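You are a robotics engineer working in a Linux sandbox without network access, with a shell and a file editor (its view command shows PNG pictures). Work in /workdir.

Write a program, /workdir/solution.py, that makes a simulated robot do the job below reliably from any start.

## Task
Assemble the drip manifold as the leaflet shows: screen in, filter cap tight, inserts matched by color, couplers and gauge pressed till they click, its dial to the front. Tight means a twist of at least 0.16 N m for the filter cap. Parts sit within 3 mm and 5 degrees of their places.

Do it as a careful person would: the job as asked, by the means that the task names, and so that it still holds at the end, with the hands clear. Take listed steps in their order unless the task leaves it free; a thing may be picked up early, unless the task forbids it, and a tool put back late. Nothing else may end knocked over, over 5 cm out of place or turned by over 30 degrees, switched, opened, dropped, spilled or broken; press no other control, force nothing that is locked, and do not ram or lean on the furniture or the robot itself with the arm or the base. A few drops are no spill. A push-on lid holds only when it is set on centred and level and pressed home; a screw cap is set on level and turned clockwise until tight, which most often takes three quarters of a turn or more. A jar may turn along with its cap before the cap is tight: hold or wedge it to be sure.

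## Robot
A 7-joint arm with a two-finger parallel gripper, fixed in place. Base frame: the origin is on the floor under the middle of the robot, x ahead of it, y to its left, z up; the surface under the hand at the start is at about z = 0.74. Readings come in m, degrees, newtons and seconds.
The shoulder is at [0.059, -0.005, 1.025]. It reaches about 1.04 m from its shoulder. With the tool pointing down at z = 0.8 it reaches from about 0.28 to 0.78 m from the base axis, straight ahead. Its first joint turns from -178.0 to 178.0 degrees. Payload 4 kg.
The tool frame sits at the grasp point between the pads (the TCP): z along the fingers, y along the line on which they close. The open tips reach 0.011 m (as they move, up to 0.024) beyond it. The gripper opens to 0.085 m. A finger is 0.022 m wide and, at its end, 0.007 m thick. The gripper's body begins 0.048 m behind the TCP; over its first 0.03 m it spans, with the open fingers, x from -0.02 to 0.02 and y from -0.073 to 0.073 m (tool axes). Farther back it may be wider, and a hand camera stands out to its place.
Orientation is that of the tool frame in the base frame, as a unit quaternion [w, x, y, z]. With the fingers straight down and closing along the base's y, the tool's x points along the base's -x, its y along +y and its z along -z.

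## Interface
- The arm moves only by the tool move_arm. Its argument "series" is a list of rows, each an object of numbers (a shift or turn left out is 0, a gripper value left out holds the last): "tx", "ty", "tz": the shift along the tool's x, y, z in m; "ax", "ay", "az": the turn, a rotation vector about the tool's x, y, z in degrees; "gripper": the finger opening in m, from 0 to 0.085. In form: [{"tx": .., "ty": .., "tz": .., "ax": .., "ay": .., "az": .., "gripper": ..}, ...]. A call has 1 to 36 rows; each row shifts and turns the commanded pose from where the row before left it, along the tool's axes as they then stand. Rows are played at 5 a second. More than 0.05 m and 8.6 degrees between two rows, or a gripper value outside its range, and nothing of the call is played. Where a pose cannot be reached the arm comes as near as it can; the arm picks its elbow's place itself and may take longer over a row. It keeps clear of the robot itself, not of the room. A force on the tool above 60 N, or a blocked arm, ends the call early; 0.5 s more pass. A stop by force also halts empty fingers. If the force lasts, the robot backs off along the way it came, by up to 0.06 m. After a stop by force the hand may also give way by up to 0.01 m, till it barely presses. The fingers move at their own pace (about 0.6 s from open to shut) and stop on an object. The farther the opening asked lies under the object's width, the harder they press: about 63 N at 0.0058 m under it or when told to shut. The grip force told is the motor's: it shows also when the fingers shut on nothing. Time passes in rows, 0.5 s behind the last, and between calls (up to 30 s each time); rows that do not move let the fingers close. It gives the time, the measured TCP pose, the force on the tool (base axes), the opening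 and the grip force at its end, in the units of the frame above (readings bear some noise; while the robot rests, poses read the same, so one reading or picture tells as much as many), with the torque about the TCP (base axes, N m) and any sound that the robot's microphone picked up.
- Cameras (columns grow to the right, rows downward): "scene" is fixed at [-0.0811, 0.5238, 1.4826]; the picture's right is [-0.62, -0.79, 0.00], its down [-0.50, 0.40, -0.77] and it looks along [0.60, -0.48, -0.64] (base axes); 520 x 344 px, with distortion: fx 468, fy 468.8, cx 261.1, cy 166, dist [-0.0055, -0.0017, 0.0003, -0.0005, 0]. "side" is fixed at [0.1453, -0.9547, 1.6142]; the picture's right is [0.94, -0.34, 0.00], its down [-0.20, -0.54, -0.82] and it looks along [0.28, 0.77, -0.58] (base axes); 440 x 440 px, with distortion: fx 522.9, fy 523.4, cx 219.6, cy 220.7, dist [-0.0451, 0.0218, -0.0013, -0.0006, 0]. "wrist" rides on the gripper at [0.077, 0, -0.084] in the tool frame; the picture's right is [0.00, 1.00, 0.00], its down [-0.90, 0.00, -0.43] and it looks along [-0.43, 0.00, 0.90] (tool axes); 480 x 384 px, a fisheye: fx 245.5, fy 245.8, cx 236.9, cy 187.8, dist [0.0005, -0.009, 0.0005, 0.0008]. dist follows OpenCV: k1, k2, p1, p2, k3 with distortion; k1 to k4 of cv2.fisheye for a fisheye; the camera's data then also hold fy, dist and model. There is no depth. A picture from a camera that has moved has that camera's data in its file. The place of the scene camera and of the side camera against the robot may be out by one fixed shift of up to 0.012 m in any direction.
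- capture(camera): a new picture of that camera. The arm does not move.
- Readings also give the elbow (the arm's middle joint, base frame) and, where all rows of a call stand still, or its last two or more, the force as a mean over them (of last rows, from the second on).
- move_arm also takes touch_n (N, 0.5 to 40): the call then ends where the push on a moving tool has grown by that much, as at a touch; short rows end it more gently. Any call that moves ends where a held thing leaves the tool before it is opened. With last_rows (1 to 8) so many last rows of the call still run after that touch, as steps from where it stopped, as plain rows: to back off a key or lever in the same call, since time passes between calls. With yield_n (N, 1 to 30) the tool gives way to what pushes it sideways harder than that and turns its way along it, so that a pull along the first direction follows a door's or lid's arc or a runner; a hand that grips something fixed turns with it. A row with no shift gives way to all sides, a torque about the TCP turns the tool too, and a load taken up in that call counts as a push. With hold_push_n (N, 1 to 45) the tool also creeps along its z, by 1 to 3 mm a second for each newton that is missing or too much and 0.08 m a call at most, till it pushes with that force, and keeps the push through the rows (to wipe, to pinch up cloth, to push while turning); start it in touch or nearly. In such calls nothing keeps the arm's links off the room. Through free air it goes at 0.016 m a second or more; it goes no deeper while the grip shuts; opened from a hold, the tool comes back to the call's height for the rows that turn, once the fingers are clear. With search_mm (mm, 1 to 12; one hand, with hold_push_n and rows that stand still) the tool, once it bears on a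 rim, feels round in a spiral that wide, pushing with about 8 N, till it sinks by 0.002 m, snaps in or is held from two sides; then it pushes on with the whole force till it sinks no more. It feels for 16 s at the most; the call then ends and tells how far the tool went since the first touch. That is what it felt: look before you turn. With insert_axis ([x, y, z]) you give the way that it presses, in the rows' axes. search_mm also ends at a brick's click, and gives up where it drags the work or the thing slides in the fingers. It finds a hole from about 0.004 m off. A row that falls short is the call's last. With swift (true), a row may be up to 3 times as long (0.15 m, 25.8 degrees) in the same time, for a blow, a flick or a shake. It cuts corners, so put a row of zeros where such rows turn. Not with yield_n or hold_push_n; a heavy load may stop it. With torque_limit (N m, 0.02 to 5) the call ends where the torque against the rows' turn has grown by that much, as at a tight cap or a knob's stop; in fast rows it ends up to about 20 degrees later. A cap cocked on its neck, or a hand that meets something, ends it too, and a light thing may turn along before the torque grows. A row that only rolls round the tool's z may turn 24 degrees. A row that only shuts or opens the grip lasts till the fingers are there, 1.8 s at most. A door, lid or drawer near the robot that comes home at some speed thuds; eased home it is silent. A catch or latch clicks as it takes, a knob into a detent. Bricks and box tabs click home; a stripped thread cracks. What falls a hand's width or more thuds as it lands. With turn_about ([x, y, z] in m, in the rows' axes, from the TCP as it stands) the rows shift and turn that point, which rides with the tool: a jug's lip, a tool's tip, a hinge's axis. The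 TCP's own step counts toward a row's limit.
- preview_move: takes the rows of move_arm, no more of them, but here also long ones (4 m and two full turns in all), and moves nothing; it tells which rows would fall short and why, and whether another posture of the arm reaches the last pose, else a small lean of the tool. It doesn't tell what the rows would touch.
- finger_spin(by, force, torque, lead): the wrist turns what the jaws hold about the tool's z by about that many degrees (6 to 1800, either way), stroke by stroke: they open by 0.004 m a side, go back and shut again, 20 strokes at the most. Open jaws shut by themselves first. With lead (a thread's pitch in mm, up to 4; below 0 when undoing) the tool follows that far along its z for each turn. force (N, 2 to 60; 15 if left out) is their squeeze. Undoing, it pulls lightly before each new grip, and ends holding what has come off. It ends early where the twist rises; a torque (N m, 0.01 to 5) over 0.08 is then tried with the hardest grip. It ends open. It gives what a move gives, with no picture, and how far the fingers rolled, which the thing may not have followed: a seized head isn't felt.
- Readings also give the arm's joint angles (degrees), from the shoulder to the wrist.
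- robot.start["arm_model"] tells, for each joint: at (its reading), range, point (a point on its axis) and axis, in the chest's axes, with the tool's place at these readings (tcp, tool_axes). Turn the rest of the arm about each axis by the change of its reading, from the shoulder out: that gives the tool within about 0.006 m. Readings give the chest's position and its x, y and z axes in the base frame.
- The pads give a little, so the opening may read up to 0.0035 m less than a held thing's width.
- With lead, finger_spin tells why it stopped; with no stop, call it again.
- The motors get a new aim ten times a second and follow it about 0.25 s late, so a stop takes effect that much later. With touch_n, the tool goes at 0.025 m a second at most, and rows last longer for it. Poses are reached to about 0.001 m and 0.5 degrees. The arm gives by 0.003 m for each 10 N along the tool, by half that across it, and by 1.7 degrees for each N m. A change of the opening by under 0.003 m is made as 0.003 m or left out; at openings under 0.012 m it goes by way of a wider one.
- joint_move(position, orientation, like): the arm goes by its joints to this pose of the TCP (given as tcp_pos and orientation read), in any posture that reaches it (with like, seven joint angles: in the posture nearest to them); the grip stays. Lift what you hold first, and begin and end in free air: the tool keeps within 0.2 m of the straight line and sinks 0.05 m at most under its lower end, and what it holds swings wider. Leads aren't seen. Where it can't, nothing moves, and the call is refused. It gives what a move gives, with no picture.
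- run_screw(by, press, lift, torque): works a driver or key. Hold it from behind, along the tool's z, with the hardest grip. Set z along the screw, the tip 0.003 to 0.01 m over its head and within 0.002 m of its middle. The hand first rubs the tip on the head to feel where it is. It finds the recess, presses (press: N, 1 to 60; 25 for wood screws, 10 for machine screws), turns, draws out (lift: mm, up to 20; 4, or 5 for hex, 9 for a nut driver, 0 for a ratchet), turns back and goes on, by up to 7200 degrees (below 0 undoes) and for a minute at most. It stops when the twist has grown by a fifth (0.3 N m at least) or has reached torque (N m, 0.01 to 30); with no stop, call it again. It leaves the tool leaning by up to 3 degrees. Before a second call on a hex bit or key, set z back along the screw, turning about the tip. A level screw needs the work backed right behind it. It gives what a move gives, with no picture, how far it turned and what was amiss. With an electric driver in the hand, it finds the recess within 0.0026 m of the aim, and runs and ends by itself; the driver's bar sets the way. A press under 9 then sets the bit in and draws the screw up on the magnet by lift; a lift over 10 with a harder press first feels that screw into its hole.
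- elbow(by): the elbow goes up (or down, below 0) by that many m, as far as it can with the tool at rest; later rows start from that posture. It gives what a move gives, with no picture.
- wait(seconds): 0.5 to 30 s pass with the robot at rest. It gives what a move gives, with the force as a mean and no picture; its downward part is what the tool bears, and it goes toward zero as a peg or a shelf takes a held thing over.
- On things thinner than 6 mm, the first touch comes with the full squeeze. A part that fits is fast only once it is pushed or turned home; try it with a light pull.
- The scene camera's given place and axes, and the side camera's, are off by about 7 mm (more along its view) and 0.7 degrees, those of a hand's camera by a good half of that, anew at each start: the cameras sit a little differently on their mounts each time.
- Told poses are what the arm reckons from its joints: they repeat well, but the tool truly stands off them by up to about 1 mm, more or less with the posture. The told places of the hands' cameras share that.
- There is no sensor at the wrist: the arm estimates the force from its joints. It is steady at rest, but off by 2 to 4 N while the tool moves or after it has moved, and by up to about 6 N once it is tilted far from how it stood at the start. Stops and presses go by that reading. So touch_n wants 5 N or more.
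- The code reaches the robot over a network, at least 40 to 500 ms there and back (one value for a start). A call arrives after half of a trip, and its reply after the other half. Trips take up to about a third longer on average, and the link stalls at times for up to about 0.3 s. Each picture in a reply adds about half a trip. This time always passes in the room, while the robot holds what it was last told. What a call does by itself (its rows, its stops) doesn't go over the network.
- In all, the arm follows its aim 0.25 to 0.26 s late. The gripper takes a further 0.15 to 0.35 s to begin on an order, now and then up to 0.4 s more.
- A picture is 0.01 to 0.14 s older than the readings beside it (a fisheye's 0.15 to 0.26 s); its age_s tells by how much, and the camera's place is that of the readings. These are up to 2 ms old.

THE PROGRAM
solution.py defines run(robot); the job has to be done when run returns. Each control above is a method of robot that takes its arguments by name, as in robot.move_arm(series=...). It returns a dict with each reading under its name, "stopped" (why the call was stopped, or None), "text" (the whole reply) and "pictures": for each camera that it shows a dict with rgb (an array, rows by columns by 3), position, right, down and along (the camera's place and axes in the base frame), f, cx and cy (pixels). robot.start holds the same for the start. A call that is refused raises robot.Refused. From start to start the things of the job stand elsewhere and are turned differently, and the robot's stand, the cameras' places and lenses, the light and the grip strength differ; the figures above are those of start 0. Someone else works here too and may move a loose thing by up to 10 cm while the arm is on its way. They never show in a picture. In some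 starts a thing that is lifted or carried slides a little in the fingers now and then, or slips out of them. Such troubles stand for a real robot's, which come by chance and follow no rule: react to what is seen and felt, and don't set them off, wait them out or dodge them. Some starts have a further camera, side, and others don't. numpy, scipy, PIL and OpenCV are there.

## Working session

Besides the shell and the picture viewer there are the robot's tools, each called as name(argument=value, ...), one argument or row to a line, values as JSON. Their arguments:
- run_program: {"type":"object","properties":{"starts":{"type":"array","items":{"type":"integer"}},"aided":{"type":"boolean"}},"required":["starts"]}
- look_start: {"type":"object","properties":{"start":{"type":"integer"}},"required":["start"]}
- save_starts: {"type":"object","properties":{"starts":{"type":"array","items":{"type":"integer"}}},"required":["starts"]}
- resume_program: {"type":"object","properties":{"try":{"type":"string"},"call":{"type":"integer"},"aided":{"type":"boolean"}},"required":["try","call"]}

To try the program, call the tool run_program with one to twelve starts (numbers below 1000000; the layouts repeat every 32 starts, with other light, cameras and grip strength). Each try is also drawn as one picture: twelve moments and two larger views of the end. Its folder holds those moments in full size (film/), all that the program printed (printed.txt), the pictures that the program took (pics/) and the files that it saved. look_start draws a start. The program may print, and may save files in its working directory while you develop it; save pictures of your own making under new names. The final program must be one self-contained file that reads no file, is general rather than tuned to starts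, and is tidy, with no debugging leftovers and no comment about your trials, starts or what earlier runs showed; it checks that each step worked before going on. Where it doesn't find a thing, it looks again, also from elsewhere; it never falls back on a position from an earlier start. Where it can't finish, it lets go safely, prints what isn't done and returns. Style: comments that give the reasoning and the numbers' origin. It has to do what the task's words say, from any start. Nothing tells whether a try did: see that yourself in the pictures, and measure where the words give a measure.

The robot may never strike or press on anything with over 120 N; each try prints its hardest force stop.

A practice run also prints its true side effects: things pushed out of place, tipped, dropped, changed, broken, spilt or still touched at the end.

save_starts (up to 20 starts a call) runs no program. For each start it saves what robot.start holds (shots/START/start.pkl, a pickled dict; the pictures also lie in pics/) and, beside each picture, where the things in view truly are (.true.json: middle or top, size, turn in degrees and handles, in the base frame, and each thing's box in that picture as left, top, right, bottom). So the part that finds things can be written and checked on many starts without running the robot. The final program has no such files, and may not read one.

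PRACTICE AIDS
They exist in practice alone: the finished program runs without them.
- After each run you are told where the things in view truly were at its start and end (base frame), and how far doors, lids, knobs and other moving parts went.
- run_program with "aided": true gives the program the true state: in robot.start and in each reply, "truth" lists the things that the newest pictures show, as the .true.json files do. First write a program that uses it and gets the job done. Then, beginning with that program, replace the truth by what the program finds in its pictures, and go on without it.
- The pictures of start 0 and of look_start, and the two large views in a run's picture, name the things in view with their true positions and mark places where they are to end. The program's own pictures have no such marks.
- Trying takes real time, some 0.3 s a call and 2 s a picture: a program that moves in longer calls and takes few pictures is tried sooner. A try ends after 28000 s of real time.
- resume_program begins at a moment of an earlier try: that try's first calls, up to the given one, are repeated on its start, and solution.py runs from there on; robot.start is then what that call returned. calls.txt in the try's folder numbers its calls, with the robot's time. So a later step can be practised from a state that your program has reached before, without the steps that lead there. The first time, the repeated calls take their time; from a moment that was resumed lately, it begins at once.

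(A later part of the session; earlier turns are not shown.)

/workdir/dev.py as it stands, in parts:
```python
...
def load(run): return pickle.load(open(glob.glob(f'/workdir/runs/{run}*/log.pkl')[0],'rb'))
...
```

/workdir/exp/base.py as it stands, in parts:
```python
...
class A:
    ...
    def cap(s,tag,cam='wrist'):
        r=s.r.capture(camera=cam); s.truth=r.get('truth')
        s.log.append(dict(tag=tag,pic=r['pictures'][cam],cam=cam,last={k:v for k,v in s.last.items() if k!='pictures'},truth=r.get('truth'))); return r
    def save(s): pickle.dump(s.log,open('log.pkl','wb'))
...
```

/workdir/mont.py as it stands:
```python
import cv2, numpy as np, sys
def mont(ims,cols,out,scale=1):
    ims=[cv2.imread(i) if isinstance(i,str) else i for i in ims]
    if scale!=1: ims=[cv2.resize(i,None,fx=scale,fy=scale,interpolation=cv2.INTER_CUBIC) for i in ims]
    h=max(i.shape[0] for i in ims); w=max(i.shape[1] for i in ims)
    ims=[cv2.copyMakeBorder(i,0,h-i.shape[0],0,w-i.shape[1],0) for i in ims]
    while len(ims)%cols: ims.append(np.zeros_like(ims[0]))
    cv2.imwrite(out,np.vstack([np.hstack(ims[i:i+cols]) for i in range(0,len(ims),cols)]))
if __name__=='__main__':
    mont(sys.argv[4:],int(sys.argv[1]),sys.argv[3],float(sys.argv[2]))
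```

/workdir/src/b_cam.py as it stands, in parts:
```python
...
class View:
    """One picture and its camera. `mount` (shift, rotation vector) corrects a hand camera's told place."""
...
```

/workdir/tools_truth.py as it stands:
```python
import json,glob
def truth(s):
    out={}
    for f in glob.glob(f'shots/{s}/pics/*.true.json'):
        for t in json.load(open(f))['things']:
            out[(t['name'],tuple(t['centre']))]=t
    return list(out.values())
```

View /workdir/view/a.png

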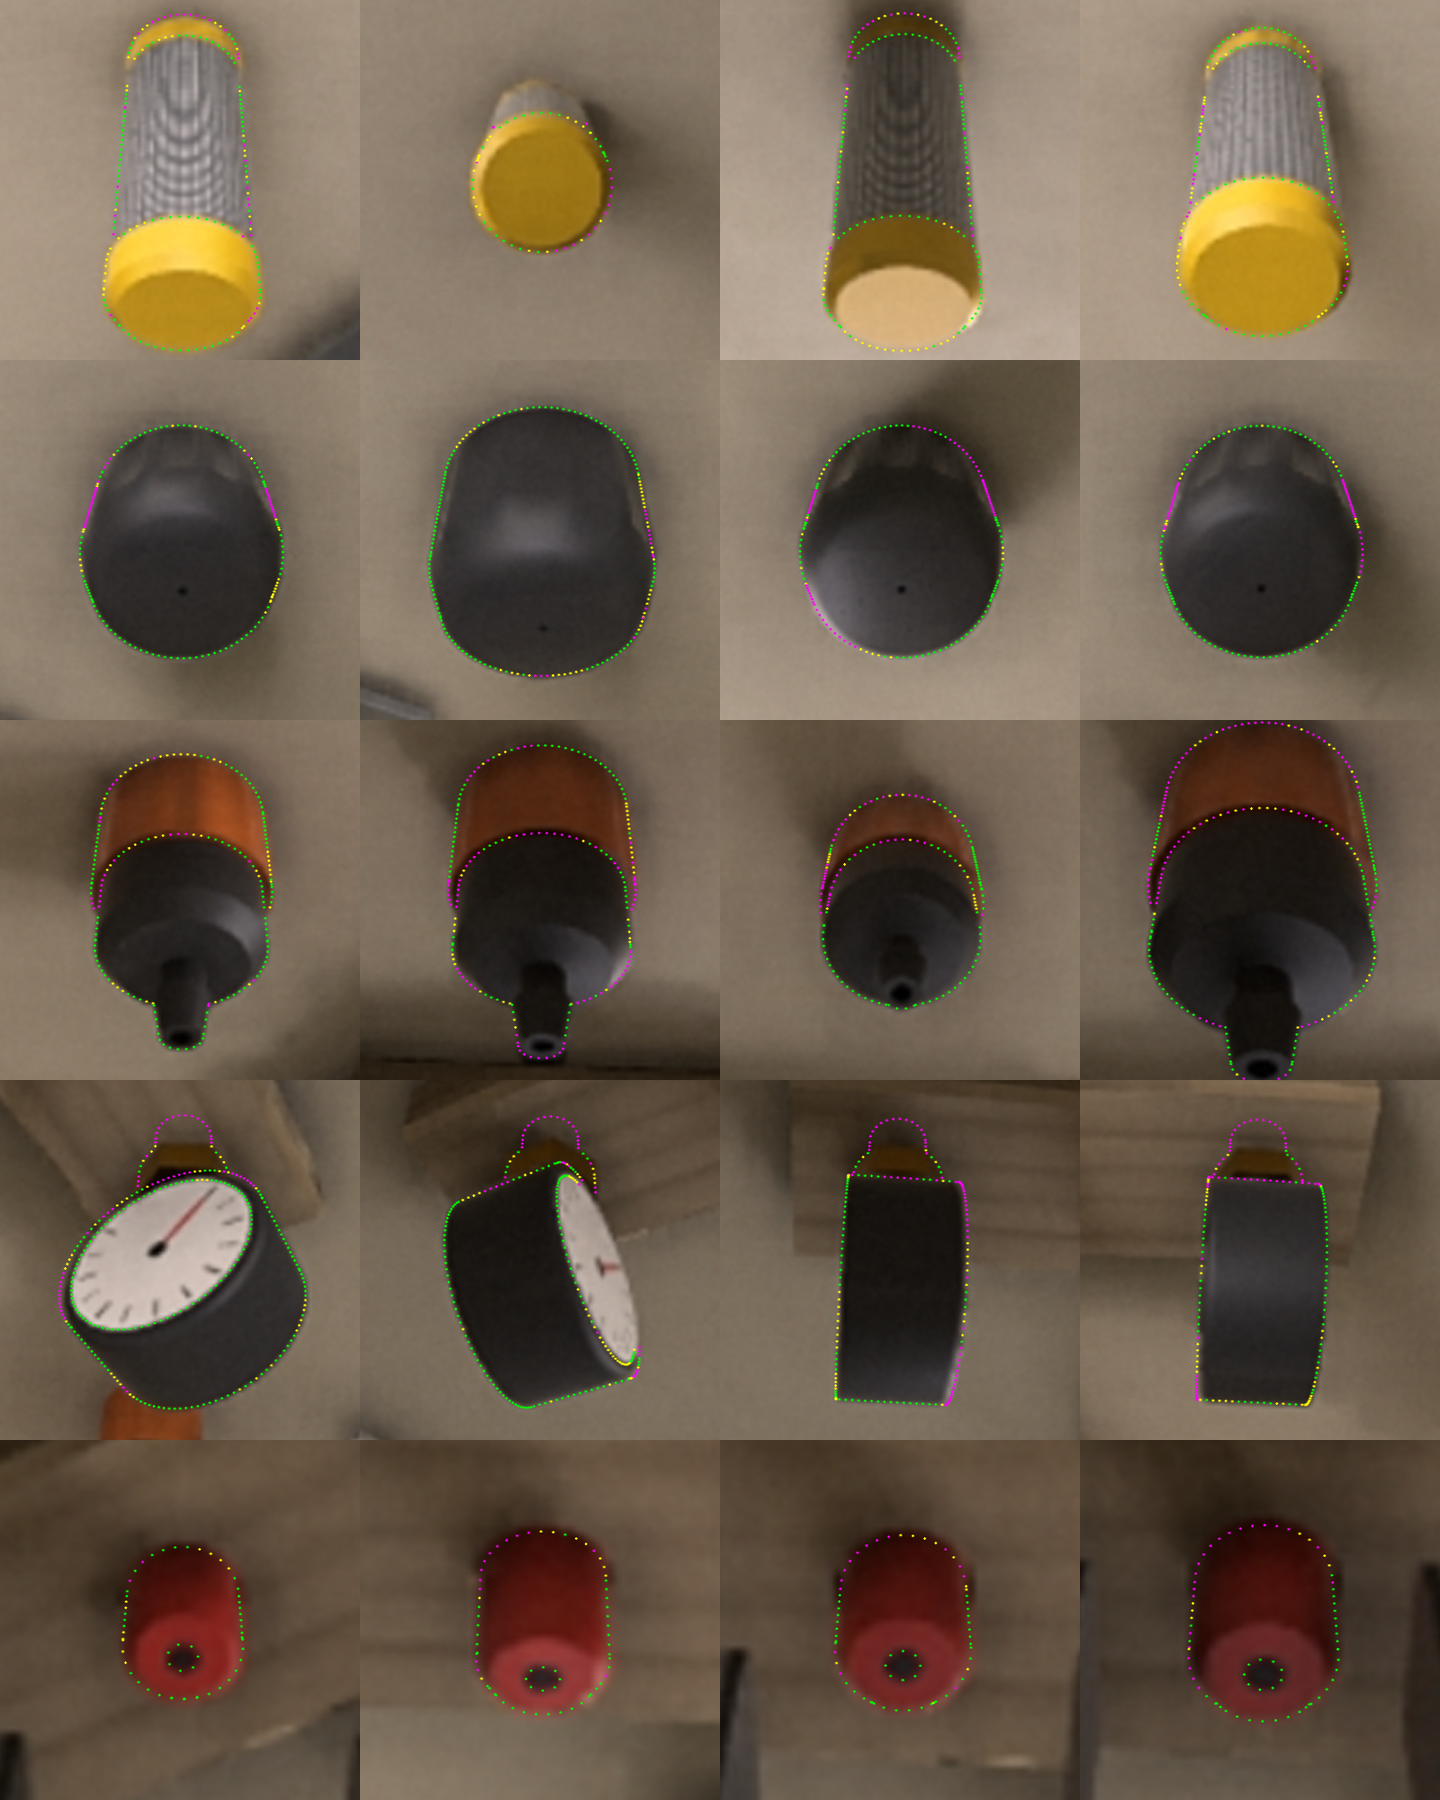

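```bash
cd /workdir; python3 - <<'E'
from dev import *
from tools_truth import truth
for l in load('004'):
    for t in l[1]['truth']:
        if 'hose' in t['name'] and 'coil' in t['name']: print(t); break
    else: continue
    break
for s in range(20):
    T=truth(s); g=[t for t in T if 'gauge' in t['name']]; h=[t for t in T if 'holder' in t['name']]
    ins=sorted([(round(np.linalg.norm(np.array(t['centre'][:2])-g[0]['centre'][:2])*1000),t['name'][0]) for t in T if 'insert' in t['name']]) if g else None
    print(s,g and g[0]['yaw'],h and h[0]['yaw'],ins,{t['foot_top_z'][0] for t in T},end=' || ')
# colour scatter
import itertools
H=np.zeros((500,500,3),np.uint8)
for s in range(20):
    st=pickle.load(open(f'shots/{s}/start.pkl','rb')); v=View(st['pictures']['wrist'])
    rgb=cv2.GaussianBlur(v.rgb,(0,0),0.7); sub=rgb[40:230,60:420].reshape(-1,3); lum=sub.sum(1); lo,hi=np.percentile(lum,[40,85]); ref=np.median(sub[(lum>lo)&(lum<hi)],0)
    L=np.log((rgb+8)/(ref+8)); a=L[...,0]-L[...,1]; b=(L[...,0]+L[...,1])/2-L[...,2]
    u=np.clip((a*130+250).astype(int),0,499); w=np.clip((300-b*130).astype(int),0,499)
    H[w,u]=np.clip(v.rgb[...,::-1]*1.3,0,255)
for k in np.arange(-1.5,2.1,0.5):
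    cv2.putText(H,'%.1f'%k,(int(k*130+250)-10,495),0,0.4,(255,255,255)); cv2.putText(H,'%.1f'%k,(0,int(300-k*130)+4),0,0.4,(255,255,255))
cv2.imwrite('view/a.png',cv2.resize(H,None,fx=1.6,fy=1.6,interpolation=0))
E
```

```text
{'name': 'coiled hose', 'centre': [0.865, 0.5, 0.782], 'size': [0.33, 0.33, 0.085], 'yaw': -60.0, 'tilt': 0, 'foot_top_z': [0.74, 0.825]}
0 -93.0 -93.0 [(52, 'r'), (98, 'b'), (144, 'g')] {0.74, 0.745, 0.746} || 1 -83.0 -83.0 [(52, 'r'), (98, 'b'), (144, 'g')] {0.74, 0.745, 0.746} || 2 -90.0 [] [(52, 'r'), (98, 'b'), (144, 'g')] {0.74, 0.745, 0.746} || 3 -86.0 -86.0 [(52, 'r'), (98, 'b'), (144, 'g')] {0.74, 0.745, 0.746} || 4 -91.0 -91.0 [(52, 'r'), (98, 'b'), (144, 'g')] {0.74, 0.745, 0.746} || 5 -92.0 -92.0 [(52, 'r'), (98, 'b'), (144, 'g')] {0.74, 0.745, 0.746} || 6 -142.0 -142.0 [(52, 'r'), (98, 'b'), (144, 'g')] {0.74, 0.745, 0.746} || 7 -92.0 -92.0 [(52, 'r'), (98, 'b'), (144, 'g')] {0.74, 0.745, 0.746} || 8 -87.0 -87.0 [(52, 'r'), (98, 'b'), (144, 'g')] {0.74, 0.745, 0.746} || 9 -82.0 -82.0 [(51, 'r'), (98, 'b'), (144, 'g')] {0.74, 0.745, 0.746} || 10 -90.0 -90.0 [(52, 'r'), (98, 'b'), (144, 'g')] {0.74, 0.745, 0.746} || 11 -88.0 -88.0 [(52, 'r'), (98, 'b'), (144, 'g')] {0.74, 0.745, 0.746} || 12 -87.0 -87.0 [(52, 'r'), (98, 'b'), (144, 'g')] {0.74, 0.745, 0.746} || 13 -98.0 -98.0 [(52, 'r'), (98, 'b'), (144, 'g')] {0.74, 0.745, 0.746} || 14 -91.0 -91.0 [(52, 'r'), (98, 'b'), (144, 'g')] {0.74, 0.745, 0.746} || 15 -94.0 [] [(52, 'r'), (98, 'b'), (144, 'g')] {0.74, 0.745, 0.746} || 16 -87.0 -87.0 [(52, 'r'), (98, 'b'), (144, 'g')] {0.74, 0.745, 0.746} || 17 -81.0 -81.0 [(53, 'r'), (98, 'b'), (145, 'g')] {0.74, 0.745, 0.746} || 18 -86.0 -86.0 [(52, 'r'), (97, 'b'), (143, 'g')] {0.74, 0.745, 0.746} || 19 -93.0 [] [(52, 'r'), (98, 'b'), (144, 'g')]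 {0.74, 0.745, 0.746} || 
```

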